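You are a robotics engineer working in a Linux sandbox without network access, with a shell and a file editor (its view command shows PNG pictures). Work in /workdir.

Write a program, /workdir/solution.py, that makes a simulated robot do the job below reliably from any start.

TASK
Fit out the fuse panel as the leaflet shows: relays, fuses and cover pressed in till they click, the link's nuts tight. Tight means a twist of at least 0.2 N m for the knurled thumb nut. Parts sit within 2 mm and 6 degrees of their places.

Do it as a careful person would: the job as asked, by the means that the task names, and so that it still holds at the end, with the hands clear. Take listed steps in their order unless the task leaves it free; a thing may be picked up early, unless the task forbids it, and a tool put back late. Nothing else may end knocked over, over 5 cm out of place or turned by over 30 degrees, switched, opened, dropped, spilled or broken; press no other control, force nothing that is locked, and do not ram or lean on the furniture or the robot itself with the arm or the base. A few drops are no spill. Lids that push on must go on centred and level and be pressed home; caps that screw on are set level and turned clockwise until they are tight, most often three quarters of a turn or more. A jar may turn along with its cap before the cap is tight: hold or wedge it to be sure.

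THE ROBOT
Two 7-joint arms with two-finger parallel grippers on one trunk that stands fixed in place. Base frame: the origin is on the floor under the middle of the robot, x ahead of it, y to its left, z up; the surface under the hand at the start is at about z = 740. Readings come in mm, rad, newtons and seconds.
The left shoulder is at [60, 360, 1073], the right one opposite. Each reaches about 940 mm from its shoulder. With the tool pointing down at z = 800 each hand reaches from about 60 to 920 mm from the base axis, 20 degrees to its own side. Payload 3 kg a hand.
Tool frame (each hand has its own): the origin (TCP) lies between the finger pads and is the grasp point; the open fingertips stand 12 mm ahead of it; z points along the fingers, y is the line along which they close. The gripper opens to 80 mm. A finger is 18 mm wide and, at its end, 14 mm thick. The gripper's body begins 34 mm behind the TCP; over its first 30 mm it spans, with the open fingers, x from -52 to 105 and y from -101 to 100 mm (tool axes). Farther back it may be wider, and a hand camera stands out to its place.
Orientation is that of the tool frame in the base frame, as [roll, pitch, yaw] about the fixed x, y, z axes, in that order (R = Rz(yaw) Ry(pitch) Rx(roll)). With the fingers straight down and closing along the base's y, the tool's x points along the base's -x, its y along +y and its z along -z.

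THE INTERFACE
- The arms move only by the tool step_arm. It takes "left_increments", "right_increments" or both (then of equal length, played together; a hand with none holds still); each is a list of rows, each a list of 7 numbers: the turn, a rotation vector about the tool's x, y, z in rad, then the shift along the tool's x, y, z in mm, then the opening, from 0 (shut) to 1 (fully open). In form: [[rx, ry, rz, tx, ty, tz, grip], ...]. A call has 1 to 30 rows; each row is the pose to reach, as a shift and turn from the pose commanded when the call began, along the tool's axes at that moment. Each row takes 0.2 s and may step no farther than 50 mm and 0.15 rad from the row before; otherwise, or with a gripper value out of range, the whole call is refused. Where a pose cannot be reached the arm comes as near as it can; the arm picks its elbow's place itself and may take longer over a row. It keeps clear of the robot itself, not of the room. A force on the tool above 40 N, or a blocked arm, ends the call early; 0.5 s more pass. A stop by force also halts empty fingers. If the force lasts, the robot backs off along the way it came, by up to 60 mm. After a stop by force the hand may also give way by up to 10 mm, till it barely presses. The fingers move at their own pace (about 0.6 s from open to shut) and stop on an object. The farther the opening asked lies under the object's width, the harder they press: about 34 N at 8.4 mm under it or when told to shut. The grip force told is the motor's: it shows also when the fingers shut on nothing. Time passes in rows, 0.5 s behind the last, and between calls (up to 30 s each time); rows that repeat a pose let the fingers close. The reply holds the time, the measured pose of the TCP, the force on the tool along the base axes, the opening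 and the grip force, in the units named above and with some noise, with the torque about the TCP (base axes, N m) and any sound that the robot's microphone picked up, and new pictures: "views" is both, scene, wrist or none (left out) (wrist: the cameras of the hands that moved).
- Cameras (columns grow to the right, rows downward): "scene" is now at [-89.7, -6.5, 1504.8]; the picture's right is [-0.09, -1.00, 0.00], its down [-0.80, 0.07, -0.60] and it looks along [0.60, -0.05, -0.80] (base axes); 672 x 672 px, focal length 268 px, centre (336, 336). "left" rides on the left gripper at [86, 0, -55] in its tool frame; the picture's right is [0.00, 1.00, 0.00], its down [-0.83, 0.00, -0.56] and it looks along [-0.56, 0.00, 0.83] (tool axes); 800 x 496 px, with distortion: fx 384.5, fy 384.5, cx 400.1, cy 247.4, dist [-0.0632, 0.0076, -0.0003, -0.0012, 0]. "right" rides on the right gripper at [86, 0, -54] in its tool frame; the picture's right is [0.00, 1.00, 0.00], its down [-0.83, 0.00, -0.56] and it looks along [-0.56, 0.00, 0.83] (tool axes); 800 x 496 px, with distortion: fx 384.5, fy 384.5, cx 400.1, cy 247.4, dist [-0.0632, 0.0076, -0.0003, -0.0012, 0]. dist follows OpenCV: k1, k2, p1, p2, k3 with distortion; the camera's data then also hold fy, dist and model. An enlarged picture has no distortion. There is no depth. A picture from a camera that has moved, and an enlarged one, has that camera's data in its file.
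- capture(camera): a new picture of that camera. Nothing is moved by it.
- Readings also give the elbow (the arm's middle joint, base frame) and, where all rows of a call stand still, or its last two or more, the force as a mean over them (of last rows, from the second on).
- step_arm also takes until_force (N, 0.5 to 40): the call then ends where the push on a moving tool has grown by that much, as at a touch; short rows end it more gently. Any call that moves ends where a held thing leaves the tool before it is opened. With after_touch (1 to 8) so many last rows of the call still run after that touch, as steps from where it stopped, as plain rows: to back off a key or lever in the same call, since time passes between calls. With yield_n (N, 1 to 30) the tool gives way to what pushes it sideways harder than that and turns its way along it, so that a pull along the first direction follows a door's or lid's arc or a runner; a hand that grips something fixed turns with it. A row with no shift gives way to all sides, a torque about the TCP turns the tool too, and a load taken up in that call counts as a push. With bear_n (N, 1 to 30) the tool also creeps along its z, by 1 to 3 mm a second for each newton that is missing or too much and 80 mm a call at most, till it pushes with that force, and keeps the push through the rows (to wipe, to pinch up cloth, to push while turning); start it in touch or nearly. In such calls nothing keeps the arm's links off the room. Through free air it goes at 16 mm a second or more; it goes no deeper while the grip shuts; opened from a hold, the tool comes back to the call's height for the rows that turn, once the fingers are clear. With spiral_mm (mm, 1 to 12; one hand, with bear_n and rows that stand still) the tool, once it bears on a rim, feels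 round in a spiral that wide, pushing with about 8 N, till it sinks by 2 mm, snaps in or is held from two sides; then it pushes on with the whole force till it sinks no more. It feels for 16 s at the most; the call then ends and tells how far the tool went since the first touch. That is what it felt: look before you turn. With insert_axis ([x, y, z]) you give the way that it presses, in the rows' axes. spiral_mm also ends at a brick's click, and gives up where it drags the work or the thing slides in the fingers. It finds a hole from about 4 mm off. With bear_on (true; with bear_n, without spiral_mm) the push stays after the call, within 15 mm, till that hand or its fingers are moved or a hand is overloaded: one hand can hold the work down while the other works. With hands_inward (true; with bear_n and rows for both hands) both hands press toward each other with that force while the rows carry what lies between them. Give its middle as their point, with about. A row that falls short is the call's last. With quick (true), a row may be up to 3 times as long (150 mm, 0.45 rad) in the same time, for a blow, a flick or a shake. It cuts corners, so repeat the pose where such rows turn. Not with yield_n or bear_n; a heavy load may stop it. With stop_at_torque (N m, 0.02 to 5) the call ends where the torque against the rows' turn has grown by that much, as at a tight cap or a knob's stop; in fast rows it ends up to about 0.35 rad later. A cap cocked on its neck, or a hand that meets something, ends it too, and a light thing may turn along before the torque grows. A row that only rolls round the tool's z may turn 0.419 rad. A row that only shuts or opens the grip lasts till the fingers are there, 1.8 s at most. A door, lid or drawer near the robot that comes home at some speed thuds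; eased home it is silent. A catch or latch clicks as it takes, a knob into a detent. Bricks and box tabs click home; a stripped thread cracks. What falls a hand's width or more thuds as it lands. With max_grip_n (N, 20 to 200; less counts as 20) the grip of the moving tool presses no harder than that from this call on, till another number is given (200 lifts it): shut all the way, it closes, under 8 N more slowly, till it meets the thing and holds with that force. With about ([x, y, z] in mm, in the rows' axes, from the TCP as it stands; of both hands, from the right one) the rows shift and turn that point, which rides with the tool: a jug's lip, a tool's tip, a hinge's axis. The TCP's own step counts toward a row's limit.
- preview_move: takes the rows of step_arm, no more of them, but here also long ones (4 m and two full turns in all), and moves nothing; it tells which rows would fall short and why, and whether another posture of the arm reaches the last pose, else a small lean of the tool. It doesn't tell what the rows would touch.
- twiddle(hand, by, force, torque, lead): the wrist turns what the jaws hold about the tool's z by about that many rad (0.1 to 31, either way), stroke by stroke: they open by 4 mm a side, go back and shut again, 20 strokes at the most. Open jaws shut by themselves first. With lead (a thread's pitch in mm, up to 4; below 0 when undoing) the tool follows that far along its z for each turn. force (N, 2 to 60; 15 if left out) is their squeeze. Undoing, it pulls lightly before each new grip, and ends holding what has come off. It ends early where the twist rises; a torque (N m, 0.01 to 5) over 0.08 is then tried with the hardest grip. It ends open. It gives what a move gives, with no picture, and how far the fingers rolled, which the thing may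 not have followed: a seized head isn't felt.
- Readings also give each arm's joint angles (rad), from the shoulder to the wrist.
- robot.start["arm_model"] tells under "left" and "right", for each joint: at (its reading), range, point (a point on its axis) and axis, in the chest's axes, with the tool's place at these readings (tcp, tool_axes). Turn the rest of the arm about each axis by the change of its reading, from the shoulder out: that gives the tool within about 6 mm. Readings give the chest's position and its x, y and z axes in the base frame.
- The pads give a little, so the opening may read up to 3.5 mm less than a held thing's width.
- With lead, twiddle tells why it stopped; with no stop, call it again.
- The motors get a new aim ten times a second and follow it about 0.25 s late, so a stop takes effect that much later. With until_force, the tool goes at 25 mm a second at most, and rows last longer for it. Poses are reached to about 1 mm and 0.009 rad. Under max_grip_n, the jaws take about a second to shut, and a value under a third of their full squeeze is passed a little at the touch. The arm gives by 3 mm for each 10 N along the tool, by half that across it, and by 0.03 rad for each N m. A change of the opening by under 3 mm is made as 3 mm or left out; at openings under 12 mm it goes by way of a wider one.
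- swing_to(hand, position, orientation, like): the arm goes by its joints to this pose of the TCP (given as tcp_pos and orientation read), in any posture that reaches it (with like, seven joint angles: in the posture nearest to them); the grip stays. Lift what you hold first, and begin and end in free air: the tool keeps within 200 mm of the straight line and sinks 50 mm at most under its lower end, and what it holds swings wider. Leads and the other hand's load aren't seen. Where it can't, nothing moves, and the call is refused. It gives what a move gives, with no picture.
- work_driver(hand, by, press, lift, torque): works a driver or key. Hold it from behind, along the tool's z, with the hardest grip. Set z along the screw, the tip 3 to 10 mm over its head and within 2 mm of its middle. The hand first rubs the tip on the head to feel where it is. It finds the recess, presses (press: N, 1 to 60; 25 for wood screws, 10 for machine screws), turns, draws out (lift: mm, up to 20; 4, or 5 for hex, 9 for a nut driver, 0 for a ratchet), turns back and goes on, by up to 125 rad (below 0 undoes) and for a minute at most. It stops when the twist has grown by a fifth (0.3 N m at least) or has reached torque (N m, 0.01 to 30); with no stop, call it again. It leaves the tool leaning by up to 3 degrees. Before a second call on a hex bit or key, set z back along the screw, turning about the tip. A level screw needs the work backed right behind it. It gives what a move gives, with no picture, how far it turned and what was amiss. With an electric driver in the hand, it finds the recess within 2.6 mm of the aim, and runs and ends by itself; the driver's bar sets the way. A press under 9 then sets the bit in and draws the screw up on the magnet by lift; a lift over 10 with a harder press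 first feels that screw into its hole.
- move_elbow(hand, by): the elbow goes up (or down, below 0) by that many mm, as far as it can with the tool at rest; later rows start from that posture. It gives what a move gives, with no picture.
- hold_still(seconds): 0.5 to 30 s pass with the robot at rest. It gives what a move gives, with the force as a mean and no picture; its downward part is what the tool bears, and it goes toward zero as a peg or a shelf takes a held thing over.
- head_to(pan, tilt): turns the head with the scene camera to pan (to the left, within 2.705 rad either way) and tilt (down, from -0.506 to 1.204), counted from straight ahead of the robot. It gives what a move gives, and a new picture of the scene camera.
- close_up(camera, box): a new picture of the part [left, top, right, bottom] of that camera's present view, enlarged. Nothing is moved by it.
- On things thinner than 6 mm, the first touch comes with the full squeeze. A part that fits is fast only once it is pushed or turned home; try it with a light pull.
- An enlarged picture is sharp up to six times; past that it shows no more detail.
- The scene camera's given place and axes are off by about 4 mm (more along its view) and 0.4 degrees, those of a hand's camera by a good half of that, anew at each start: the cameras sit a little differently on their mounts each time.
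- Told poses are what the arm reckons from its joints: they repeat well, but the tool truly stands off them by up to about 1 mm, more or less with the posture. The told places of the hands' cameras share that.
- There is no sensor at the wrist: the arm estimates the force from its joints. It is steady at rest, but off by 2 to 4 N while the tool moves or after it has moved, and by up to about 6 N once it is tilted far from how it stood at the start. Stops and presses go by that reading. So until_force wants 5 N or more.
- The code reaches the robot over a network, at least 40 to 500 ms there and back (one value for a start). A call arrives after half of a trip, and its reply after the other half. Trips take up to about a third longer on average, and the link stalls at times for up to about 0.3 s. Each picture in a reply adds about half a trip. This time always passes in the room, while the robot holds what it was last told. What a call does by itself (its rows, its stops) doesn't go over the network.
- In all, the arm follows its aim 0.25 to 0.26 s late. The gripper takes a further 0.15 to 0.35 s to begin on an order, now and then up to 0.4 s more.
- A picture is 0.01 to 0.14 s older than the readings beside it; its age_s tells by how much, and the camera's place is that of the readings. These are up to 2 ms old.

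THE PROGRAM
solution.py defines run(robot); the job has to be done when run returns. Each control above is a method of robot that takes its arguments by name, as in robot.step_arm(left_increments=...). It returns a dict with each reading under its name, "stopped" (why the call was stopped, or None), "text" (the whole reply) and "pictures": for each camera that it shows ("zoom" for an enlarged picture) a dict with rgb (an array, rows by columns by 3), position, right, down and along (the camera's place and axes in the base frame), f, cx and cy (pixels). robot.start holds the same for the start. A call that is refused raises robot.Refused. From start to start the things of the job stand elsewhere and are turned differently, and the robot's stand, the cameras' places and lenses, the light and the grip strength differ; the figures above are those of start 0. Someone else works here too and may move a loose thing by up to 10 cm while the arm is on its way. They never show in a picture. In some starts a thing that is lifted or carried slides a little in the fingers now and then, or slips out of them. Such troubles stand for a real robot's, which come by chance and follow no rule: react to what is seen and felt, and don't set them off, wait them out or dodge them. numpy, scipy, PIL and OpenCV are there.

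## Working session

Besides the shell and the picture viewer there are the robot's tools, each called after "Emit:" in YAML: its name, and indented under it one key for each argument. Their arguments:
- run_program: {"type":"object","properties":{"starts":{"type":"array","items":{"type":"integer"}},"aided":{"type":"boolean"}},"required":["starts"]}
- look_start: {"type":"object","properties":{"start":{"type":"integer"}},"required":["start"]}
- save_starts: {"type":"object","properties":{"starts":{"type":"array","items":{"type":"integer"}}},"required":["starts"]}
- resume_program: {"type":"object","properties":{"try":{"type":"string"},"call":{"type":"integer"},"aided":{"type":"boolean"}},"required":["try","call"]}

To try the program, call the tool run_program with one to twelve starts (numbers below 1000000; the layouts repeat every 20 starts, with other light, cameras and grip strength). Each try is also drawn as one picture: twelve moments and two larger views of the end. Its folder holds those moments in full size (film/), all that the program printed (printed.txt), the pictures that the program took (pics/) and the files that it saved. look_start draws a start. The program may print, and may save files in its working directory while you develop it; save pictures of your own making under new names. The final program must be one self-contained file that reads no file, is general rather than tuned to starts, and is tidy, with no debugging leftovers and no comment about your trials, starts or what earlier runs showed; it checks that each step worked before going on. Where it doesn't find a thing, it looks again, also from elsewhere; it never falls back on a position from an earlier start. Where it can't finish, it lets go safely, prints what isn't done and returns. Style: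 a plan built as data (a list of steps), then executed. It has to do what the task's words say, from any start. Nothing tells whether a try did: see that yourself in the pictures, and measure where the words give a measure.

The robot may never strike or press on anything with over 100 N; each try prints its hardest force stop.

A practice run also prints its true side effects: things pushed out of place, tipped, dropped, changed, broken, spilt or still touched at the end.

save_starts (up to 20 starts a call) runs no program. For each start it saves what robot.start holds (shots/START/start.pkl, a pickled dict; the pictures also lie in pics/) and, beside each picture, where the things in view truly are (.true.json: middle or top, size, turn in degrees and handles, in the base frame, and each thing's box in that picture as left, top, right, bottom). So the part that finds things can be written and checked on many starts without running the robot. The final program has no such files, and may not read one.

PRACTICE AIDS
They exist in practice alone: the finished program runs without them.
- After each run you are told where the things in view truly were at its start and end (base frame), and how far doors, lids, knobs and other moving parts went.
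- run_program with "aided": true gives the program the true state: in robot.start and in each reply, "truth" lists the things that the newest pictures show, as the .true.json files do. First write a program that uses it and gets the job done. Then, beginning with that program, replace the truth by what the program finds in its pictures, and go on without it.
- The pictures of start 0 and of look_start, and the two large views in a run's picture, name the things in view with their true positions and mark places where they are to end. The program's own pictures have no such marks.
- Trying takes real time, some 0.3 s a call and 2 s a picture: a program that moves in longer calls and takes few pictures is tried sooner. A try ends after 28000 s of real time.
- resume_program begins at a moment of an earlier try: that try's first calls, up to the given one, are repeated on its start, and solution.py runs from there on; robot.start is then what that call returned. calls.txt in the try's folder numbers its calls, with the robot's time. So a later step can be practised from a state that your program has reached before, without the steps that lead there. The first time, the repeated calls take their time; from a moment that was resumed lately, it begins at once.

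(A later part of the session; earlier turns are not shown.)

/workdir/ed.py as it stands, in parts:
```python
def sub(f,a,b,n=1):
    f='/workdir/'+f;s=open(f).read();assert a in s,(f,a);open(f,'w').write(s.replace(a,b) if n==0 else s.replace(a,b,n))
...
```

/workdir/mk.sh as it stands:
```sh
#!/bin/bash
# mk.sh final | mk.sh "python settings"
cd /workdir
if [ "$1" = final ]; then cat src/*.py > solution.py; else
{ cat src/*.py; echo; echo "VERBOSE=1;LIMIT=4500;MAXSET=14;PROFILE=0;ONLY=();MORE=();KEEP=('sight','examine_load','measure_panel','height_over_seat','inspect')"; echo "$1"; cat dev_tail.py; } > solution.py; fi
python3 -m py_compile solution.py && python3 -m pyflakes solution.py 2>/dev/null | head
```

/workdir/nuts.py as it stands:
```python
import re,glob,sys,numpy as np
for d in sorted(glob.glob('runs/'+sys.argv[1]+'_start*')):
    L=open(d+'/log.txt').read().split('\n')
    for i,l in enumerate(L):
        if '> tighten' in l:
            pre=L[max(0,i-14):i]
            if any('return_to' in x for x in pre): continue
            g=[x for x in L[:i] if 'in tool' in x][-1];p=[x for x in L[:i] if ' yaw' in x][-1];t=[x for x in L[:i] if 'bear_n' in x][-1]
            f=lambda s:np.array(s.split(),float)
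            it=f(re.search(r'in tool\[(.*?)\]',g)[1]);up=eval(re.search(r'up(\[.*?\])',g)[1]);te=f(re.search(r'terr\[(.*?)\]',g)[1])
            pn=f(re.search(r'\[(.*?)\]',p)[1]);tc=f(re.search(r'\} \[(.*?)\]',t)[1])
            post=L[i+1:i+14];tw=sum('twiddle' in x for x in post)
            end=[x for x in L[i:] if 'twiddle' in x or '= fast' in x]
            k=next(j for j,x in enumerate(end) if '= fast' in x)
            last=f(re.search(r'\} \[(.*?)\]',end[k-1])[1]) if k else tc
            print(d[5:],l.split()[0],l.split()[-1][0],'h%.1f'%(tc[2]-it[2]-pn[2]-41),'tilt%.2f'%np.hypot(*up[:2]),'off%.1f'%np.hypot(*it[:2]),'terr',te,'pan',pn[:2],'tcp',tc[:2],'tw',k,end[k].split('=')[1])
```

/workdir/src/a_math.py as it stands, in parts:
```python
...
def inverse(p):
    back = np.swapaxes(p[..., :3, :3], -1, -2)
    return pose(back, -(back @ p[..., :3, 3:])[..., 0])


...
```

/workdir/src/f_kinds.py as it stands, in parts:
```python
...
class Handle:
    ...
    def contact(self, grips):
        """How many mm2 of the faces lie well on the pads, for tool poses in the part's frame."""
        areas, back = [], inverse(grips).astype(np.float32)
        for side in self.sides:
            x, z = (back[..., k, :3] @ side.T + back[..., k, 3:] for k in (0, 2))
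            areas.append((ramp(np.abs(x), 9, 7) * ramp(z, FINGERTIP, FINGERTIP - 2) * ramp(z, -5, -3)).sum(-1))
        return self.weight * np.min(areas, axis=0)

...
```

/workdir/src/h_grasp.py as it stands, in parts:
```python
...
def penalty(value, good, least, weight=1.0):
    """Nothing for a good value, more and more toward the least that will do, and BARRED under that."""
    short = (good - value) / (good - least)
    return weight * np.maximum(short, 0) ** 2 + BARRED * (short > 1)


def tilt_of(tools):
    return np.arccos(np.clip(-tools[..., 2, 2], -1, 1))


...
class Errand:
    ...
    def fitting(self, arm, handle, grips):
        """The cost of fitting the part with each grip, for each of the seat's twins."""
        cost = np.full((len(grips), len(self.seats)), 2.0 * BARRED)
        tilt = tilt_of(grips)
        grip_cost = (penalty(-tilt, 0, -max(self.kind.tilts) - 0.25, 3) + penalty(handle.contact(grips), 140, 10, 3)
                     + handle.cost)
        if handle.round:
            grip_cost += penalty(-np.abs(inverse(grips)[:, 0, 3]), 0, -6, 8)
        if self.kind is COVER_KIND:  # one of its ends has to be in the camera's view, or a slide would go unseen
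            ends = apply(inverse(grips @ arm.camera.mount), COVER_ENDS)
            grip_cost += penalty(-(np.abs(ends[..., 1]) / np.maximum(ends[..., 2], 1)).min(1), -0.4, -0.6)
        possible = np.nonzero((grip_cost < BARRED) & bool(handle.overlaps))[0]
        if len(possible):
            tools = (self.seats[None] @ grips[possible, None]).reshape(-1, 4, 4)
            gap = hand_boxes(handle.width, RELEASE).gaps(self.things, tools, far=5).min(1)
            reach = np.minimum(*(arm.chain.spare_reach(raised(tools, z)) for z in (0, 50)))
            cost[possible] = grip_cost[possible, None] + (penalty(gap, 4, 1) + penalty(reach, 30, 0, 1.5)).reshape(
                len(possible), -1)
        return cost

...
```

```bash
cd /workdir && cat src/k_plan.py src/i_handle.py
```

```text
# ---------------------------------------------------------------- the plan

class Job:
    """One part to be fitted into one seat of the panel."""

    def __init__(self, kind, colour, place, height):
        self.kind, self.colour, self.seat = kind, colour, shift(*place, height)
        self.part = None  # the part that stands in the seat
        self.height = 0.0  # how far over home it was last seen
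        self.fast = False  # whether it has clicked, or was felt to be tight
        self.tries = 0  # how often the part in the hand has been offered to the seat
        self.returns = 0  # how often a hand has come back to it
        self.done = False

    def __str__(self):
        return f'{self.colour} {self.kind.name} at ({self.seat[0, 3]:.0f}, {self.seat[1, 3]:.0f}) on the panel'

    def take(self, cell, part):
        self.part, part.seat = part, self.seat
        cell.set_panel(cell.panel)

    def latched(self):
        return self.fast and self.kind.clicks

    def give_up(self):
        """The part has to be taken out and fitted anew."""
        self.part.lose(self.part.pose[:3, 3])
        self.part = None


Step = namedtuple('Step', 'name fasten jobs')


def make_plan():
    """The leaflet's steps, in its order."""
    def jobs(kind, colours, spots, height):
        return [Job(kind, colour, place, height) for colour, place in zip(colours, spots)]

    return [
        Step('plug in the relays', press, jobs(RELAY_KIND, ('black', 'blue', 'grey'), RELAY_PLACES, 33.5)),
        Step('plug in the first fuses', press, jobs(FUSE_KIND, ('green', 'yellow', 'red'), FUSE_PLACES[:3], 33.0)),
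        Step('plug in the other fuses', press, jobs(FUSE_KIND, ('yellow', 'orange', 'green'), FUSE_PLACES[3:], 33.0)),
        Step('lay the link on its studs', settle, jobs(LINK_KIND, ('red',), [(0, -88)], 29.0)),
        Step('tighten the nuts', tighten, jobs(NUT_KIND, ('black', 'black'), STUD_PLACES, 41.0)),
        Step('press on the cover', press, jobs(COVER_KIND, ('clear',), [(-28, 36)], 33.5)),
    ]


def stands_in(seat, p):
    offset = inverse(seat) @ p
    return length(offset[:2, 3]) < 2.5 and offset[2, 3] < 10 and offset[2, 2] > 0.99 and offset[0, 0] > 0.95


def fetch(errand, job, patient):
    """Pick up a part for the job, or make room for that; if patient, False where there is no easy way yet."""
    cell = errand.cell
    parts = [part for part in cell.parts if part.kind is job.kind and part.colour == job.colour and part.seat is None]
    if all(part.pose is None for part in parts):
        look_for(cell, parts[0], thorough=True)
    parts = [part for part in parts if part.pose is not None]
    if not parts:
        raise Setback('the part is not to be found')
    over_panel = PANEL.solid[:1].grown((0, 0, 80)).at(cell.panel)
    parts = [part for part in parts if over_panel.distance(part.pose[:3, 3]) < 0] or parts
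    for part in parts:
        if not job.returns and any(stands_in(seat, part.pose) for seat in errand.seats):
            job.height, job.fast = (part.pose - errand.seats[0])[2, 3], False
            job.take(cell, part)
            return True
    grasp = best_grasp(errand, parts)
    if patient and (grasp is None or grasp.cost > 6):
        return False
    grasp = grasp or best_grasp(errand, parts) or best_grasp(errand, parts)
    part = min(parts, key=lambda part: part.drags) if grasp is None else grasp.part
    if grasp is None or (grasp.cost > 9 and not part.drags):
        with suppress(NoWay):
            drag(cell, part)
            return True
    if grasp:
        pick_up(errand, grasp)
    return grasp is not None


def check(arm, job, felt):
    """Take the hand away, and make sure that the part is home: by its click and the height felt, else by pictures."""
    let_go(arm)
    if job.kind.clicks and (job.fast or job.returns > 1) and abs(felt) < HOME + 1:
        job.done = True
        return
    height = height_over_seat(arm, job.part)
    if height is not None:
        job.height, job.done = height, job.fast and height < HOME
    elif not job.latched():
        job.give_up()
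        raise Setback('the part is not in its seat')


def advance(cell, job, fasten, patient):
    """Do the next thing that a job needs; False if it is better left till later."""
    relocate(cell)
    errand = Errand(cell, job.kind, job.seat)
    arm = next((arm for arm in cell.arms if arm.load), None)
    unsought = [part for part in cell.lost() if not part.sought]
    if arm is None:
        job.tries = 0
    if arm and (job.tries > 1 or (arm.load.kind, arm.load.colour) != (job.kind, job.colour)):
        job.tries = 0
        put_down(arm)
    elif arm:
        part = arm.load
        if move_on(errand, arm):
            job.tries += 1
            (job.fast, felt), job.returns, job.height = insert(errand, arm, fasten), 0, 0.0
            job.take(cell, part)
            check(arm, job, felt)
    elif job.part and job.returns < 3:
        job.returns += 1
        arm, home = return_to(cell, job.part, job.height)
        job.fast |= fasten(arm, job.part.pose)
        check(arm, job, (arm.tool - home)[2, 3])
    elif job.part and job.latched():
        job.done = True
    elif job.part:
        job.give_up()
        raise Setback('the part does not go home')
    elif unsought:
        look_for(cell, unsought[0], thorough=False)
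    else:
        return fetch(errand, job, patient)
    return True


def work_on(cell, job, fasten, patient):
    """One round of work on a job."""
    setbacks = 0
    for _ in range(20):
        try:
            if job.done or setbacks > 4 or not advance(cell, job, fasten, patient):
                return
        except TROUBLES as setback:
            print(f'{job}: {setback}')
            setbacks += 1


def carry_out(cell, step):
    """Work through a step's jobs, the easy ones first; True if all are done."""
    for patient in (True, False, False, False):
        for job in step.jobs:
            work_on(cell, job, step.fasten, patient)
    return all(job.done for job in step.jobs)


def stand_down(cell):
    """Put down whatever is held, and take the hands out of the way."""
    for arm in cell.arms:
        if arm.load:
            with suppress(*TROUBLES):
                put_down(arm)
        if arm.load:
            with suppress(*TROUBLES):
                arm.glide(raised(arm.aim, cell.bench[2, 3] - arm.aim[2, 3]), until_force=6)
                let_go(arm)
    for arm in cell.arms:
        with suppress(*TROUBLES):
            arm.park()


def run(robot):
    plan = make_plan()
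    cell = Cell(robot, [Part(job.kind, job.colour) for step in plan for job in step.jobs])
    try:
        survey(cell)
        for step in plan:
            if not carry_out(cell, step):
                break
    except TROUBLES as setback:
        print(f'Stopped: {setback}')
    finally:
        stand_down(cell)
    undone = [f'Not done: {step.name}: {job}' for step in plan for job in step.jobs if not job.done]
    print('\n'.join(undone) or 'The panel is fitted out.')
# ---------------------------------------------------------------- picking up, handing over, putting down

TOUCH = 7.0  # the force at which a guarded move ends
BACKS = (0, 15, 30, STANDOFF)


def sight(arm, part, expected, screens, freedom):
    """Where the hand's camera sees a part that should be close to a pose; None if it is not there."""
    shape = part.kind.shape
    pictures = [arm.camera.picture_of_part(shape, expected, 15)]
    steps = [np.zeros(3)] + [way * axis for axis in np.eye(3)[np.array(freedom[:3]) > 1] for way in (3.5, -3.5)]
    fits = fit(shape, [shift(*step) @ expected for step in steps], pictures, screens, part.tint, COARSE[2:], freedom,
               slop=0.01)
    guesses = [expected] + [one.pose for one in fits]
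    fits += fit(shape, guesses, pictures, screens, part.tint, FINE[1:], freedom, slop=0.01)
    seen = likeliest(fits, expected)
    if seen.amount < PLAIN_TO_SEE:
        return expected
    distance, angle = apart(seen.pose, expected)
    return seen.pose if seen.support > 0.35 and distance < 7 and angle < 0.15 else None


def close_in(arm, part, handle, target):
    """From the standoff, move in along the fingers and shut them on the part."""
    opening = arm.opening
    if not (arm.glide(backed(target, 27), until_force=TOUCH) and arm.glide(target, until_force=TOUCH)):
        arm.glide(backed(arm.aim, 0.8))
    if apart(arm.tool, target)[0] < 3.5:
        arm.set_fingers(SHUT)
        if EMPTY < arm.gap < handle.width + 2.5:
            return
        arm.set_fingers(opening)
    arm.glide(backed(arm.aim, STANDOFF))
    raise Setback(f'the {arm.name} hand did not get hold of the {part}')


def let_go(arm):
    arm.load = None
    arm.set_fingers(arm.gap + 1 + 2 * RELEASE)
    arm.glide(backed(arm.aim, STANDOFF))


def pick_up(errand, grasp):
    """Check the part's place, grip it and lift it."""
    cell, part = errand.cell, grasp.part
    inspect(grasp.arm, part)
    again = GraspSearch(errand, grasp.arm, part, grasp.handle).breed([grasp], (0.6, 0.4, 0.25))
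    grasp = again[0] if again and again[0].cost < grasp.cost + 1 else best_grasp(errand, [part])
    if grasp is None:
        raise Setback(f'there is no way to grip the {part}')
    arm = grasp.arm
    part.mishaps.append(grasp.tool)
    arm.other.park()
    arm.set_fingers(grasp.opening)
    arm.travel(backed(grasp.tool, STANDOFF), grasp.joints)
    seen = sight(arm, part, part.pose, cell.screens(but=part), (2, 2, 0.1, 0.004, 0.004, 0.01))
    if seen is None:
        raise Setback(f'the {part} has moved')
    target = shift(*(seen - part.pose)[:3, 3]) @ grasp.tool
    close_in(arm, part, grasp.handle, target)
    arm.load, arm.handle, arm.grip = part, grasp.handle, grasp.handle.squared(inverse(seen) @ arm.tool)
    part.pose, part.mishaps = None, []
    arm.glide(raised(arm.aim, 55), step=11)


def meetings(giver, grip):
    """Where both hands can hold the load at once: its pose and the two postures, the best first."""
    cell, count = giver.cell, 4000
    spots = cell.hub() + DICE.uniform(-1, 1, (count, 3)) * (70, 120, 70)
    poses = pose(Rotation.from_quat(DICE.normal(size=(count, 4))).as_matrix(), spots)
    hands = ((giver, giver.grip), (giver.other, grip))
    cost = penalty(cell.inland(spots), 110, 50) + 0.004 * (spots[:, 2] - BENCH_HEIGHT)
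    for arm, hold in hands:
        tools = poses @ hold
        cost += (penalty(-tilt_of(tools), -0.8, -2.0) + penalty(-arm.side * tools[:, 1, 2], 0.6, -0.2)
                 + penalty(arm.chain.spare_reach(tools), 80, 20))
    chosen, joints = np.argsort(cost)[:120], []
    poses, cost, things = poses[chosen], cost[chosen], cell.obstacles()
    for arm, hold in hands:
        room = np.min([hand_boxes(45).gaps(things, backed(poses @ hold, by)).min(1) for by in (0, STANDOFF)], axis=0)
        there, strain = arm.postures(poses @ hold)
        cost += penalty(room, 30, 18) + strain + arm.postures(backed(poses @ hold, STANDOFF))[1]
        joints.append(there)
    balls = [arm.chain.balls(there) for (arm, _), there in zip(hands, joints)]
    cost += penalty(ball_gaps(*balls, giver.chain.ball_radius), 90, 30, 2)
    return [(poses[k], joints[0][k], joints[1][k]) for k in np.argsort(cost)[:5] if cost[k] < BARRED]


def hand_over(errand, giver, final):
    """Hold the part out, and take it with the other hand."""
    taker, part, (_, handle, grip) = giver.other, giver.load, final
    taker.park()
    taker.set_fingers(handle.width + 2 * TAKING)
    for place, givers, takers in meetings(giver, grip):
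        with suppress(NoWay):
            giver.travel(place @ giver.grip, givers)
            examine_load(giver)
            if giver.handle is None or errand.handover(giver.handle, giver.grip[None], final, BACKS, 0.6)[0] >= BARRED:
                raise Setback(f'the {part} has slid in the fingers')
            taker.travel(backed(giver.load_pose() @ grip, STANDOFF), takers)
            break
    else:
        raise NoWay('the hands find no place to meet')
    seen = sight(taker, part, giver.load_pose(), Boxes(), (3, 3, 3, 0.02, 0.02, 0.02))
    if seen is None:
        raise Setback(f'the {part} is not where it was held out')
    close_in(taker, part, handle, seen @ grip)
    taker.load, taker.handle, taker.grip = part, handle, handle.squared(inverse(seen) @ taker.tool)
    let_go(giver)
    giver.park()


def resting_places(arm):
    """Where and how the load can be put down: cost, its pose, whether it will stay so, and the arm's posture."""
    cell, kind = arm.cell, arm.load.kind
    hand, things = hand_boxes(arm.gap + 1, RELEASE), cell.obstacles()
    spots = tiles(cell.bench, (-180, -150, -120), range(-200, 321, 40)) - 12 * Z
    above = things[things.corners()[:, 2].reshape(-1, 8).max(1) > cell.bench[2, 3] + 2]
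    spot_cost = penalty(above.distance(spots + 5 * Z) - min(kind.shape.size, 40), 50, 8, 2)
    for part in cell.lost():
        if part.last_seen is not None:
            spot_cost += 5 * ramp(length((spots - part.last_seen)[:, :2]), 120, 60)
    for one in cell.arms:
        spot_cost += penalty(one.chain.spare_reach(shift(*spots.T) @ pointing_down()), 60, -200, 4)
    found = []
    for up, extra in [(up, 2.5 * (up[2] < 1 == kind.rests[0][2])) for up in kind.rests] + [(-arm.grip[:3, 2], 6.0)]:
        lying = turn_onto(up, Z)
        foot = kind.shape.solid.at(lying).corners()[:, 2].min()
        drop = max(0.0, foot + 1.0 - hand.at(lying @ arm.grip).corners()[:, 2].min())
        if drop > 15:
            continue
        best = np.argsort(spot_cost)[:8]
        origins = shift(*(spots[best] + (drop - foot) * Z).T)
        poses = (origins[:, None] @ turns(np.arange(12) * PI / 6, Z) @ lying).reshape(-1, 4, 4)
        joints, cost = arm.postures(poses @ arm.grip)
        room = (hand.at(arm.grip) + kind.shape.solid).gaps(above, poses).min(1)
        cost += penalty(room, 30, 8) + penalty(cell.inland(apply(poses, kind.shape.solid.corners())).min(1), 45, 15)
        cost += np.repeat(spot_cost[best], 12) + extra + 0.7 * drop + tilt_of(lying @ arm.grip)
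        steady = drop < 1 and extra < 6 and arm.handle is not None
        found += [(cost[k], poses[k], steady, joints[k]) for k in np.argsort(cost)[:3] if cost[k] < BARRED]
    return sorted(found, key=lambda place: place[0])


def put_down(arm):
    """Set the load down on a free part of the bench."""
    part = arm.load
    arm.other.park()
    for _, place, steady, joints in resting_places(arm):
        with suppress(NoWay):
            arm.travel(raised(place, 40) @ arm.grip, joints)
            break
    else:
        raise NoWay(f'there is no place to put the {part} down')
    arm.glide(raised(place, -3) @ arm.grip, until_force=6)
    arm.glide(raised(arm.aim, 0.6))
    part.pose = arm.cell.rested(part.kind, arm.load_pose())
    let_go(arm)
    if not steady:
        part.lose(part.pose[:3, 3])


def move_on(errand, arm):
    """With a part in the hand: True if it can be fitted as it is held; else pass it on, or put it down."""
    examine_load(arm)
    routes = []
    if arm.handle is not None:
        grips = arm.grip[None]
        routes = [(final[0] + errand.handover(arm.handle, grips, final, BACKS)[0], final)
                  for final in errand.takeovers(arm.other)]
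        routes.append((errand.best_seat(arm, arm.handle, arm.grip)[0] - 1, None))
    limit = min(LONG_DETOUR_COST + 2, errand.standing(arm.handle, arm.grip[None])[0] + 1) if routes else 0
    for cost, final in sorted(routes, key=lambda route: route[0])[:4]:
        if cost < limit:
            if final is None:
                return True
            with suppress(NoWay):
                hand_over(errand, arm, final)
                return False
    put_down(arm)
    return False


def fingertips_on(top, leans):
    """Tool poses that set the shut fingertips, or their lower edge, on the origin of a level frame; and their costs."""
    yaws, tilts = np.array(list(itertools.product(np.arange(8) * PI / 4, leans))).T
    tools = [top @ pointing_down(yaw, tilt) @ shift(8 * np.sign(tilt), 0, -FINGERTIP) for yaw, tilt in zip(yaws, tilts)]
    return np.array(tools), 3 * np.abs(tilts)


def handiest(cell, part, opening, paths, costs):
    """Of several paths of the tool round a part (stages, paths, 4, 4): the arm that does best, and where it begins."""
    things, tools = lowered(cell.obstacles(but=part).near(part.pose[:3, 3], 330)), paths.reshape(-1, 4, 4)
    room = hand_boxes(opening).gaps(things, tools, far=4).min(1).reshape(len(paths), -1).min(0)
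    ends = paths[[0, -1]].reshape(-1, 4, 4)
    strains = [(arm.postures(ends)[1] + penalty(arm.chain.spare_reach(ends), 25, 4)).reshape(2, -1).max(0)
               for arm in cell.arms]
    totals = np.array(strains) + costs + penalty(room, 4, 0.5, 2)
    if totals.min() >= BARRED:
        raise NoWay(f'neither hand gets to the {part}')
    which, k = np.unravel_index(totals.argmin(), totals.shape)
    return cell.arms[which], paths[0, k]


def slides(cell, part):
    """Level moves that take a part to where there is room for the fingers, the best first, each as five stages."""
    shape, centre = part.kind.shape, part.pose[:3, 3]
    foot = part.solid().corners()[:, 2].min()
    things = cell.obstacles(but=part).near(centre, 150 + shape.size)
    things = things[things.corners()[:, 2].reshape(-1, 8).max(1) > foot + 3]
    moves = DICE.uniform(-1, 1, (1500, 3)) * (50, 50, 1.2) * DICE.random((1500, 1)) ** 0.5
    stages = np.stack([shift(*(centre + share * moves * (1, 1, 0)).T) @ turns(share * moves[:, 2], Z) @ shift(*-centre)
                       for share in np.linspace(0.2, 1, 5)], axis=1)
    ends = stages[:, -1] @ part.pose
    low, high = shape.solid.corners().min(0), shape.solid.corners().max(0)
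    rooms = [np.full(len(moves), 50.0)]
    for handle in part.kind.handles:
        if abs((part.pose @ handle.frame)[2, 1]) < 0.5:
            needed = Boxes(shift(*(low + high) / 2), (high - low) / 2 + 19 * np.abs(handle.frame[:3, 1]))
            rooms.append(handle.cost + 0.3 * (6 - needed.gaps(things, ends, far=6)[:, 0]))
    least = min(1.5, part.solid().gaps(things).min() - 0.5)
    way = shape.solid.gaps(things, (stages @ part.pose).reshape(-1, 4, 4), far=4).reshape(len(moves), -1).min(1)
    ground = cell.ground().grown((-10, -10, 0))
    afloat = ground.distance(ends[:, :3, 3]) - ground.distance(centre)
    reach = np.max([arm.chain.spare_reach(shift(*ends[:, :3, 3].T) @ pointing_down()) for arm in cell.arms], axis=0)
    cost = (np.min(rooms, axis=0) + 0.015 * length(moves[:, :2]) + 0.3 * np.abs(moves[:, 2]) + BARRED * (way < least)
            + 2 * ramp(afloat, 0, 4) + 0.03 * np.maximum(40 - reach, 0) + BARRED * (length(moves * (1, 1, 20)) < 6))
    return [stages[k] for k in np.argsort(cost)[:6] if cost[k] < BARRED]


def drag(cell, part):
    """Press on a part that cannot be gripped where it lies, and slide it to where it can."""
    part.drags += 1
    inspect(nearer_arm(cell, part.pose[:3, 3]), part)
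    body = part.kind.body
    up = np.argmax(np.abs(part.pose[2, :3]))
    top = shift(*apply(part.pose, np.eye(3)[up] * body * np.sign(part.pose[2, up])))
    square = turn(heading(part.pose @ pose(np.roll(np.eye(3), up + 1, axis=0))) * Z)
    tools, costs = fingertips_on(top @ square, LEANS + (0.75, -0.75))
    for stages in slides(cell, part):
        with suppress(NoWay):
            arm, tool = handiest(cell, part, SHUT, np.r_[np.eye(4)[None], stages][:, None] @ tools, costs)
            arm.other.park()
            arm.set_fingers(SHUT)
            arm.travel(raised(tool, 35))
            break
    else:
        raise NoWay(f'there is no way to slide the {part}')
    arm.glide(raised(tool, -2), until_force=5)
    arm.bear(6)
    arm.rub(arm.rows_to(stages[-1] @ arm.aim, 3, 0.06), 6)
    arm.bear(1)
    arm.glide(raised(arm.tool, STANDOFF))
    part.lose(apply(stages[-1], part.pose[:3, 3]))
```

```bash
cd /workdir && for r in 020 021 022 023; do python3 nuts.py $r 2>/dev/null| awk '{printf "%s %s %s %s %s tw%s %s | ", substr($1,10),$2,$4,$5,$6,$(NF-4),$(NF-2)} END{print ""}' ; done; cat src/e_arms.py | sed -n 1,323p
```

```text
1 441 h4.6 tilt0.09 off0.5 tw0 False | 1 495 h5.3 tilt0.01 off0.1 tw3 True | 10 498 h5.3 tilt0.05 off1.4 tw3 True | 10 527 h5.5 tilt0.01 off0.1 tw4 True | 11 505 h4.4 tilt0.10 off1.2 tw0 False | 11 545 h5.4 tilt0.03 off0.4 tw3 True | 15 587 h5.2 tilt0.01 off0.3 tw3 True | 15 650 h5.8 tilt0.01 off0.2 tw3 True | 16 504 h5.3 tilt0.05 off0.2 tw3 True | 16 547 h5.2 tilt0.01 off0.0 tw3 True | 19 432 h4.7 tilt0.04 off0.3 tw3 True | 19 460 h5.6 tilt0.02 off0.3 tw3 True | 2 567 h4.8 tilt0.01 off0.8 tw3 True | 2 597 h5.3 tilt0.03 off0.0 tw3 True | 5 477 h5.4 tilt0.04 off0.1 tw3 True | 5 506 h5.3 tilt0.01 off0.3 tw3 True | 6 539 h5.5 tilt0.02 off0.7 tw3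 True | 6 621 h5.3 tilt0.00 off0.8 tw3 True | 

13 454 h4.4 tilt0.00 off0.9 tw4 True | 13 485 h4.1 tilt0.01 off0.4 tw4 True | 14 436 h5.1 tilt0.01 off0.1 tw4 True | 14 466 h5.4 tilt0.02 off0.1 tw4 True | 17 475 h5.0 tilt0.00 off0.9 tw4 True | 17 507 h5.2 tilt0.03 off0.4 tw4 True | 18 451 h5.3 tilt0.06 off0.7 tw4 True | 18 483 h5.6 tilt0.01 off0.2 tw4 True | 19 475 h4.4 tilt0.03 off0.2 tw4 True | 19 506 h5.0 tilt0.02 off0.4 tw4 True | 4 510 h5.2 tilt0.05 off0.2 tw4 True | 4 565 h5.3 tilt0.00 off1.4 tw4 True | 7 435 h6.2 tilt0.02 off0.2 tw5 True | 7 483 h5.0 tilt0.00 off1.6 tw0 False | 7 553 h5.0 tilt0.02 off0.2 tw4 True | 8 432 h5.2 tilt0.00 off0.3 tw4 True | 8 463 h5.9 tilt0.06 off0.5 tw4 True | 9 417 h5.3 tilt0.04 off0.4 tw4 True | 9 480 h4.7 tilt0.03 off1.0 tw4 True | 
20 528 h4.8 tilt0.04 off0.3 tw4 True | 20 558 h4.4 tilt0.01 off0.9 tw4 True | 21 492 h5.7 tilt0.02 off0.6 tw4 True | 21 538 h5.8 tilt0.02 off0.1 tw4 True | 22 467 h4.6 tilt0.01 off0.1 tw4 True | 22 499 h5.6 tilt0.03 off0.1 tw4 True | 23 461 h5.8 tilt0.05 off0.3 tw4 True | 23 512 h5.2 tilt0.01 off0.4 tw4 True | 25 514 h4.8 tilt0.00 off0.7 tw4 True | 25 544 h5.2 tilt0.06 off0.9 tw4 True | 26 464 h4.9 tilt0.04 off0.9 tw4 True | 26 531 h4.6 tilt0.04 off0.1 tw4 True | 30 520 h5.0 tilt0.04 off0.1 tw4 True | 30 550 h4.5 tilt0.00 off0.3 tw4 True | 31 455 h5.5 tilt0.04 off0.3 tw4 True | 31 485 h5.0 tilt0.02 off0.9 tw4 True | 35 581 h5.3 tilt0.08 off0.1 tw0 False | 35 652 h5.8 tilt0.01 off1.3 tw4 True | 35 753 h5.2 tilt0.03 off0.1 tw4 True | 36 506 h4.8 tilt0.05 off0.6 tw4 True | 36 552 h5.4 tilt0.03 off0.2 tw4 True | 
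# ---------------------------------------------------------------- moving the arms

class Setback(Exception):
    """Something did not work out; the step is taken up again from what is seen then."""


class NoWay(Setback):
    """A move was not begun, for want of a clear way."""


TROUBLES = (Setback, ValueError, IndexError)  # the last two arise where nothing can be made of a picture
STAND = Boxes.spanning([(-350, 190), (-520, 520), (0, 745)], [(-140, -40), (-50, 50), (745, 1560)])
UNSEEN_BENCH = Boxes.spanning([(250, 1500), (-900, 900), (0, 850)])
UNSEEN_WALL = Boxes.spanning([(-900, 1500), (-400, 0), (0, 2000)])
UNSEEN_LEAFLET = Boxes.spanning([(135, 360), (-330, 290), (0, 10)]) + Boxes(
    shift(135, -20) @ turn(0.47 * Y) @ shift(40, 0, 150), (40, 310, 150))
SHUT, WIDE = 0.0, 80.0
BARRED = 100.0
STANDOFF = 45.0
MOST_BORNE, STIFFNESS = 30.0, 2.2  # N, and N for each mm
SWIVELS = (0.0, 0.35, -0.35, 0.75, -0.75)  # how the elbow may lean
MIDWAY = ((900, 0), (960, 1.5), (960, -1.5), (1040, 0))  # heights and headings of the tool half way through a move
VIEW_ANGLES = ((0.0, 0.45), (-0.3, 0.5))  # the tool's tilt, and the angle of the line of sight to the tool's axis


def backed(tool, by):
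    return tool @ shift(z=-by)


def seat_error(pictures, mount, opening):
    """By pictures of the fingers: how well they are seen, and how far the camera sits from where it is said to."""
    told = pictures[0].told
    for picture in pictures:
        picture.told, picture.robot_boxes = told, Boxes()
    offsets = itertools.product(np.arange(-7.5, 8, 2.5), np.arange(-7.5, 8, 2.5), np.arange(-12, 13, 3))
    guesses, marks = [told @ shift(*offset) @ inverse(mount) for offset in offsets], finger_marks(opening)
    rough = fit(marks, guesses, pictures, windows=(2, 1.5, 1), freedom=(3, 3, 3, 1e-4, 1e-4, 1e-4), slop=0.01)
    best = fit(marks, [one.pose for one in rough[:12]], pictures, windows=FINE,
               freedom=(3, 3, 3, 0.002, 0.002, 0.002), slop=0.01)[0]
    return best.support, inverse(mount) @ inverse(best.pose) @ told


class Camera:
    """One of the three cameras."""

    def __init__(self, cell, name):
        data = cell.robot.start['pictures'][name]
        self.cell, self.name, self.lens = cell, name, Lens()
        self.f, self.centre = data['f'], np.array([data['cx'], data['cy']])
        self.size = np.array(data['rgb'].shape[1::-1])
        self.barrel = data['dist'][0] if 'dist' in data else 0.0
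        self.last_told = told_pose(data)

    def pose(self):
        return self.last_told

    def close_up(self, points):
        """An enlarged picture that just takes in these points."""
        slant = project(self.pose(), 1.0, 0.0, points)[0].clip(-1.5, 1.5)
        pixels = self.centre + self.f * slant * (1 + self.barrel * (slant ** 2).sum(1, keepdims=True))
        low, high = pixels.min(0).clip(0, self.size), pixels.max(0).clip(0, self.size)
        half = self.size / 2 * np.clip(((high - low) / self.size).max(), 1 / 6, 0.96)
        middle = np.clip((low + high) / 2, half + 1, self.size - half - 1)
        box = np.r_[middle - half, middle + half].round().astype(int).tolist()
        data = self.cell.robot.close_up(camera=self.name, box=box)['pictures']['zoom']
        return Picture(data, self.lens, self.cell.robot_boxes(self))

    def picture_of_part(self, shape, p, margin=10.0):
        return self.close_up(shape.solid.grown(margin).at(p).corners())

    def picture_of(self, centre, radius, height=20.0):
        """A close-up of a round patch of about that height."""
        angles = np.arange(8) * PI / 4
        return self.close_up(centre + np.c_[radius * np.cos(angles), radius * np.sin(angles), [height, -height] * 4])


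class HandCamera(Camera):
    def __init__(self, arm):
        super().__init__(arm.cell, arm.name)
        self.arm = arm
        self.mount = inverse(arm.tool) @ self.last_told

    def pose(self):
        return self.arm.tool @ self.mount

    def tool_in(self, picture):
        return picture.told @ inverse(self.mount)

    def calibrate(self):
        """Learn how the camera really sits, from where it sees the open fingers."""
        arm, best = self.arm, 0.5
        for yaw in (0, 0.8, -0.8):
            arm.travel(shift(350, 40 + 410 * arm.side, 1050) @ pointing_down() @ turn(yaw * Z))
            self.lens.error, known = np.eye(4), self.lens.error
            pictures = [self.picture_of(apply(arm.tool, (0, side * (arm.gap / 2 + 6), 0)), 20, 13) for side in (1, -1)]
            support, error = seat_error(pictures, self.mount, arm.gap)
            best, self.lens.error = (support, error) if support > best else (best, known)
            if best > 0.7:
                return


class Arm:
    """One arm: its readings, what it holds, and moves that keep clear of everything known."""

    def __init__(self, cell, name):
        start = cell.robot.start
        self.cell, self.name, self.side = cell, name, 1 if name == 'left' else -1
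        self.chain = Chain(start['arm_model'][name], pose(np.transpose(start['chest axes']), start['chest position']))
        self.aim = None  # the pose commanded, which the tool follows to within a millimetre
        self.read(start)
        self.opening = self.gap
        self.camera = HandCamera(self)
        self.other = None
        self.load = self.handle = self.grip = None  # a part, what it is held by, and the tool's pose in its frame
        self.parking = shift(280, 50 + 430 * self.side, 1160) @ pointing_down()

    def read(self, reply):
        orientation = Rotation.from_euler('xyz', reply[f'{self.name}_orientation']).as_matrix()
        self.tool = pose(orientation, reply[f'{self.name}_tcp_pos'])
        if self.aim is None or np.any(np.array(apart(self.aim, self.tool)) > (2.2, 0.03)):
            self.aim = self.tool
        self.joints = np.array(reply[f'{self.name}_joint angles'])
        self.gap, self.force = reply[f'{self.name}_finger_gap'], np.array(reply[f'{self.name}_ft_force'])

    def boxes(self):
        """The hand and its load, in the tool frame."""
        load = self.load.kind.shape.solid.at(inverse(self.grip)) if self.load else Boxes()
        return hand_boxes(self.gap) + load

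    def load_pose(self):
        return self.tool @ inverse(self.grip)

    def link_clearance(self, joints, with_other=True):
        """For each posture, how far the links keep from the room, the leaflet and the other arm."""
        balls, radius = self.chain.balls(joints), self.chain.ball_radius
        big = self.cell.furniture()
        if with_other:
            big += self.other.boxes().at(self.other.tool)
        clear = (big.distance(balls) - radius).min(1)
        if with_other:
            theirs = self.other.chain.balls(self.other.joints)[0]
            clear = np.minimum(clear, ball_gaps(balls, theirs, radius))
        return clear

    def clearance(self, joints):
        """For each posture, how far the whole arm and its load keep from everything."""
        tools, other = self.chain.tools(joints), self.other
        things = self.cell.obstacles() + other.boxes().at(other.tool)
        hand = self.boxes()
        theirs = apply(inverse(tools), other.chain.balls(other.joints)[0])
        return np.min([hand.gaps(things, tools, far=25).min(1), self.link_clearance(joints),
                       (hand.distance(theirs) - other.chain.ball_radius).min(1)], axis=0)

    def postures(self, targets, with_other=False):
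        """The best posture for each target, and its cost: low for an easy one with room to spare."""
        joints, usable = self.chain.postures(targets, SWIVELS)
        clear = self.link_clearance(joints.reshape(-1, 7), with_other).reshape(usable.shape)
        cost = (0.3 * np.abs(SWIVELS) + ramp(clear, 60, 0) ** 2 * 2 + ramp(self.chain.slack(joints), 0.45, 0.1) ** 2
                + BARRED * (~usable | (clear < 10)))
        best = np.arange(len(cost)), cost.argmin(1)
        return joints[best], cost[best]

    def way_is_clear(self, a, b):
        """Whether the joints may run evenly from one posture to another; if the tool strayed far, they would not."""
        joints = np.linspace(a, b, 3 + int(np.abs(a - b).max() / 0.05))
        points = self.chain.tools(joints)[:, :3, 3]
        line = np.linspace(points[0], points[-1], len(points))
        if points[:, 2].min() < line[:, 2].min() - 42 or length(points[:, None] - line).min(1).max() > 185:
            return False
        if self.load:
            over_bench = self.cell.inland(points)
            if over_bench.min() < min(30, over_bench[0] - 10, over_bench[-1] - 10):
                return False
        clear = self.clearance(joints)
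        if clear[0] < 1.5 and np.array_equal(a, self.joints):
            return clear[1:].min() > clear[0] + 1 and clear[2:].min() > 1
        return clear.min() > max(1.0, min(20.0, 0.8 * clear[0], 0.8 * clear[-1]))

    def roomy_near(self, joints, scatter):
        """A few postures with much room round them, out of many drawn round a given one."""
        drawn = joints + scatter * DICE.normal(size=(60, 7))
        drawn = drawn[self.chain.slack(drawn) > 0.1]
        return list(drawn[np.argsort(-self.clearance(drawn))[:5]]) if len(drawn) else []

    def ways_to(self, goal, scatter):
        """Series of postures that end at the goal, the shortest first; with scatter, they make random detours."""
        ends = np.array([self.joints, goal] * 2)
        tools = self.chain.tools(ends)
        middle = (tools[:2, :3, 3].mean(0) + self.cell.hub() + (0, 100 * self.side, 0)) / 2
        aims = [raised(tools[0], 70), raised(tools[1], 70), backed(tools[2], 110), backed(tools[3], 110),
                shift(*tools[:, :3, 3].mean(0)) @ pose(self.chain.tools(ends.mean(0))[0, :3, :3])]
        extra, reached = self.chain.solve(np.array(aims), np.r_[ends, [ends.mean(0)]])
        reached &= self.chain.slack(extra) > 0.05
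        stops = [shift(*middle[:2], z) @ pointing_down(yaw) for z, yaw in MIDWAY]
        homes, cost = self.postures(stops + [self.parking], True)
        stages = [[extra[k] for k in which if reached[k]] for which in ((0, 2), (4,), (1, 3))]
        stages[1] += list(homes[cost < BARRED])
        if scatter:
            stages[0] += self.roomy_near(self.joints, scatter)
            stages[2] += self.roomy_near(goal, scatter)
        ways = [[self.joints] + [q for q in chosen if q is not None] + [goal]
                for chosen in itertools.product(*([None, *stage] for stage in stages))]
        return sorted(ways, key=lambda way: np.linalg.norm(np.diff(way, axis=0), axis=1).sum() + 0.3 * len(way))

    def swing(self, target, joints, tries=2):
        orientation = Rotation.from_matrix(target[:3, :3]).as_euler('xyz')
        try:
            reply = self.cell.call('swing_to', hand=self.name, position=target[:3, 3].tolist(),
                                   orientation=orientation.tolist(), like=joints.tolist())
        except NoWay:
            if not tries:
                raise
            halfway = (self.joints + joints) / 2
            self.swing(self.chain.tools(halfway)[0], halfway, tries - 1)
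            return self.swing(target, joints, tries - 1)
        if reply['stopped']:
            raise Setback(f'the {self.name} arm was stopped: {reply["stopped"]}')
        self.aim = target

    def get_clear(self):
        """If the hand or arm is close to anything, make the short straight move that frees it best."""
        now = self.clearance(self.joints[None])[0]
        if now < 4:
            aims = shift(*(STANDOFF * np.array([-self.tool[:3, 2], Z, Y, -Y, -X])).T) @ self.tool
            clear = self.clearance(self.chain.solve(aims, [self.joints] * len(aims))[0])
            if self.link_clearance(self.joints[None])[0] > 4:
                clear = clear[:2]
            if clear.max() > now + 2:
                clear[0] += 3
                self.glide(aims[clear.argmax()], until_force=20)

    def travel(self, target, joints=None):
        """Go through free air to the target, into the best posture or into one like the given."""
        if joints is None:
            (joints,), (cost,) = self.postures([target], True)
            reached = cost < BARRED
        else:
            (joints,), (reached,) = self.chain.solve(target[None], [joints])
        if not reached:
            raise NoWay(f'the {self.name} arm has no posture for its next pose')
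        self.get_clear()
        checked = {}
        for way in (way for scatter in (0, 0.08, 0.2) for way in self.ways_to(joints, scatter)):
            for a, b in zip(way, way[1:]):
                key = a.tobytes() + b.tobytes()
                if key not in checked:
                    checked[key] = self.way_is_clear(a, b)
                if not checked[key]:
                    break
            else:
                for between in way[1:-1]:
                    self.swing(self.chain.tools(between)[0], between)
                return self.swing(target, joints)
        raise NoWay(f'the {self.name} arm finds no clear way')

    def park(self):
        if apart(self.tool, self.parking)[0] > 10:
            self.travel(self.parking)

    def play(self, sixes, **options):
        """Run rows, given as shifts and turns of the tool from its present aim."""
        rows = [[*map(float, six[3:]), *map(float, six[:3]), float(self.opening / WIDE)] for six in sixes]
        aim = self.aim @ nudge(sixes[-1])
        reply = self.cell.call('step_arm', **{f'{self.name}_increments': rows}, **options)
        self.aim = self.tool if reply['stopped'] or 'bear_n' in options else aim
        return reply

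    def rows_to(self, target, step, angle_step=0.1):
        distance, angle = apart(self.aim, target)
        count = int(np.clip(np.ceil(max(distance / step, angle / angle_step)), 1, 30))
        return np.arange(1, count + 1)[:, None] / count * as_six(inverse(self.aim) @ target)

    def glide(self, target, step=25.0, **options):
        """Go straight to the target; True unless something ended the move early."""
        return not self.play(self.rows_to(target, step), **options)['stopped']

    def set_fingers(self, opening):
        self.opening = float(np.clip(opening, SHUT, WIDE))
        self.play([np.zeros(6)])

    def rub(self, sixes, force, **options):
        """Run rows while pushing straight down with this force."""
        self.play(sixes, bear_n=force, insert_axis=(-self.tool[2, :3]).tolist(), **options)

    def bear(self, force):
        """Push straight down, giving way sideways; force beyond what the arm regulates comes from its springiness."""
        self.rub(np.zeros((7, 6)), min(force, MOST_BORNE), yield_n=2)
        if force > MOST_BORNE and not self.cell.clicked:
            self.play([np.r_[-self.tool[2, :3] * (force - MOST_BORNE) / STIFFNESS, 0, 0, 0]] * 3)

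    def wiggle(self, force, radius):
        """Go round in a small level circle while pushing down."""
        across, angles = unit(np.cross(self.tool[2, :3], Y)), np.linspace(0, 3 * PI, 15)[:, None]
        ring = radius * (np.cos(angles) * across + np.sin(angles) * np.cross(across, self.tool[2, :3]))
        self.rub(np.r_[np.c_[ring, 0 * ring], np.zeros((1, 6))], force)

    def twiddle(self, by, torque):
        """Screw down what is between the fingers, on a thread of 1 mm; True once that takes this torque."""
        reply = self.cell.call('twiddle', hand=self.name, by=by, force=15, torque=torque, lead=1.0)
        self.aim, self.opening = self.tool, min(self.gap, WIDE)
        return 'torque asked for' in (reply['stopped'] or '')

    def viewpoints(self, centre, distance):
        """Tool poses from which the camera sees the point, with postures and costs."""
        tools = []
        for yaw, (tilt, slant), more in itertools.product(np.arange(12) * PI / 6, VIEW_ANGLES, (1.0, 1.35, 2.0)):
            sight = distance * more * np.array([-np.sin(slant), 0, np.cos(slant)])
            tool = pointing_down(yaw, tilt)
            tools.append(shift(*(centre - apply(tool, self.camera.mount[:3, 3] + sight))) @ tool)
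        tools = np.array(tools)
        joints, cost = self.postures(tools, True)
        eyes, things = apply(tools, self.camera.mount[None, :3, 3])[:, 0], self.cell.obstacles()
        cost += 2.5 * (np.linalg.norm(eyes - centre, axis=1) / distance - 1)
        cost += BARRED * (self.boxes().gaps(things, tools).min(1) < 22)
        cost += 3.0 * np.array([things.hide(centre[None] + 8 * Z, eye)[0] for eye in eyes])
        return tools, joints, cost, unit(eyes - centre)


def ball_gaps(balls, theirs, radius):
    gaps = np.linalg.norm(balls[..., :, None, :] - theirs[..., None, :, :], axis=-1) - radius[:, None] - radius
    return gaps.min((-1, -2))
```

```bash
cd /workdir && grep -n truth src/*.py; python3 - <<'E'
from ed import *
sub('src/h_grasp.py', """        tilt = tilt_of(grips)
        grip_cost = (penalty(-tilt, 0, -max(self.kind.tilts) - 0.25, 3) + penalty(handle.contact(grips), 140, 10, 3)
                     + handle.cost)
        if handle.round:
            grip_cost += penalty(-np.abs(inverse(grips)[:, 0, 3]), 0, -6, 8)
""", """        steepest = 0.08 if handle.round else max(self.kind.tilts) + 0.25
        grip_cost = (penalty(-tilt_of(grips), 0, -steepest, 3) + penalty(handle.contact(grips), 140, 10, 3)
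                     + handle.cost)
        if handle.round:  # a nut is turned about the tool's axis, so it has to sit upright and on that axis
            grip_cost += penalty(-np.abs(inverse(grips)[:, 0, 3]), 0, -4.5, 4.5)
""")
E
cat ed.py; ./mk.sh final; python3 lint.py; for f in t8 t9 t12 t15 t19; do echo "== $f"; head -12 $f.py; done
```

```text
def sub(f,a,b,n=1):
    f='/workdir/'+f;s=open(f).read();assert a in s,(f,a);open(f,'w').write(s.replace(a,b) if n==0 else s.replace(a,b,n))
def cut(f,a,b,new=''):
    """replace from the start of a up to (not including) b"""
    f='/workdir/'+f;s=open(f).read();i=s.index(a);j=s.index(b,i+1) if b else len(s);open(f,'w').write(s[:i]+new+s[j:])
unused ['run']
press ['_seat']
settle ['_seat']
== t8
exec(open('sv.py').read())
import resource
OFF={'fuse':6.35,'relay':5.5,'thumb nut':6,'battery link':1.5,'cover':0}
def fake(k):
    d=survey(k)
    c=Cell.__new__(Cell);c.parts=all_parts();c.moved=set()
    c.bench=c.panel=c.rack=c.board=c.leaflet=None
    return d,c
def go(k,save=True):
    d,c=fake(k);t=time.process_time()
    c.spot_panel(d['scene0']);c.find_panel(d['mid'])
    p=d['scene0'][0];p.lens.error=inverse(p.told)@shift(*(c.panel-c.bench)[:2,3])@p.told
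== t9
exec(open('sv.py').read())
import resource
def go(k,only=None):
    c=full_world(k);t=time.process_time();out=[]
    for i,(part,seat) in enumerate(zip(c.parts,SEATS)):
        if part.pose is None: out.append('lost');continue
        if only is None or i in only:
          e=Errand(c,part.kind,seat);g=best_grasp(e,[part])
          if g is None: out.append(f'NONE({i}:{part})')
          else:
            s=GraspSearch(e,g.arm,part,g.handle);gr,_=s.poses(g.genes[None]);on=e.onward(g.arm,g.handle,gr)[0];di=e.fitting(g.arm,g.handle,gr).min()
            o,w=s.room(g.tool[None],np.array([g.opening]))
== t12
exec(open('sv.py').read())
# k:i -> can it be dragged / returned to
for a in sys.argv[1:]:
    k,i=map(int,a.split(':'));c=full_world(k);part=c.parts[i]
    for p,s in zip(c.parts[:i],SEATS): p.seat=s
    c.set_panel(c.panel);t=time.process_time();p0=part.pose
    body=part.kind.body;up=np.argmax(np.abs(part.pose[2,:3]))
    top=shift(*apply(part.pose,np.eye(3)[up]*body*np.sign(part.pose[2,up])))
    square=turn(heading(part.pose@pose(np.roll(np.eye(3),up+1,axis=0)))*Z)
    tools,costs=fingertips_on(top@square,LEANS+(0.75,-0.75));out=[]
    for st in slides(c,part)[:3]:
        try:
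== t15
exec(open('sv.py').read())
for k in map(int,sys.argv[1:]):
    d=survey(k);c=world(k);cover=c.parts[12];cover.pose=None;c.moved=set();t=time.process_time();pics=d['right']+d['mid']
    c.pick_out_cover(cover,pics,ZONES[-1]);T=true_of(d,'cover')[0]
    if cover.pose is None: print(k,'MISSING');continue
    s=[fit(COVER,cover.pose@shift(y=y),pics,c.screens(but=cover),windows=COARSE[2:])[0].support for y in (0,-30,-10,10,30)]
    print(k,(cover.pose[:3,3]-T['centre']).round(1),round((np.degrees(heading(cover.pose))-90-T['yaw']+180)%360-180,1) if 'yaw' in T else list(T),np.round(s,2),f'{time.process_time()-t:.0f}s');sys.stdout.flush()
== t19
exec(open('sv.py').read())
for k in map(int,sys.argv[1:]):
    c=full_world(k)
    for p,s in zip(c.parts[:12],SEATS): p.seat=s
    c.set_panel(c.panel);part=c.parts[12];e=Errand(c,part.kind,SEATS[12]);g=best_grasp(e,[part])
    if g is None: print(k,'NONE',end=' | ');continue
    gr=GraspSearch(e,g.arm,part,g.handle).poses(g.genes[None])[0]
    print(k,g.arm.name[0],'h%d'%part.kind.handles.index(g.handle),'c%.1f'%g.cost,'fit%.1f'%e.fitting(g.arm,g.handle,gr).min(),'x%.0f'%inverse(gr[0])[0,3],'t%.2f'%tilt_of(gr[0]),end=' | ');sys.stdout.flush()
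```

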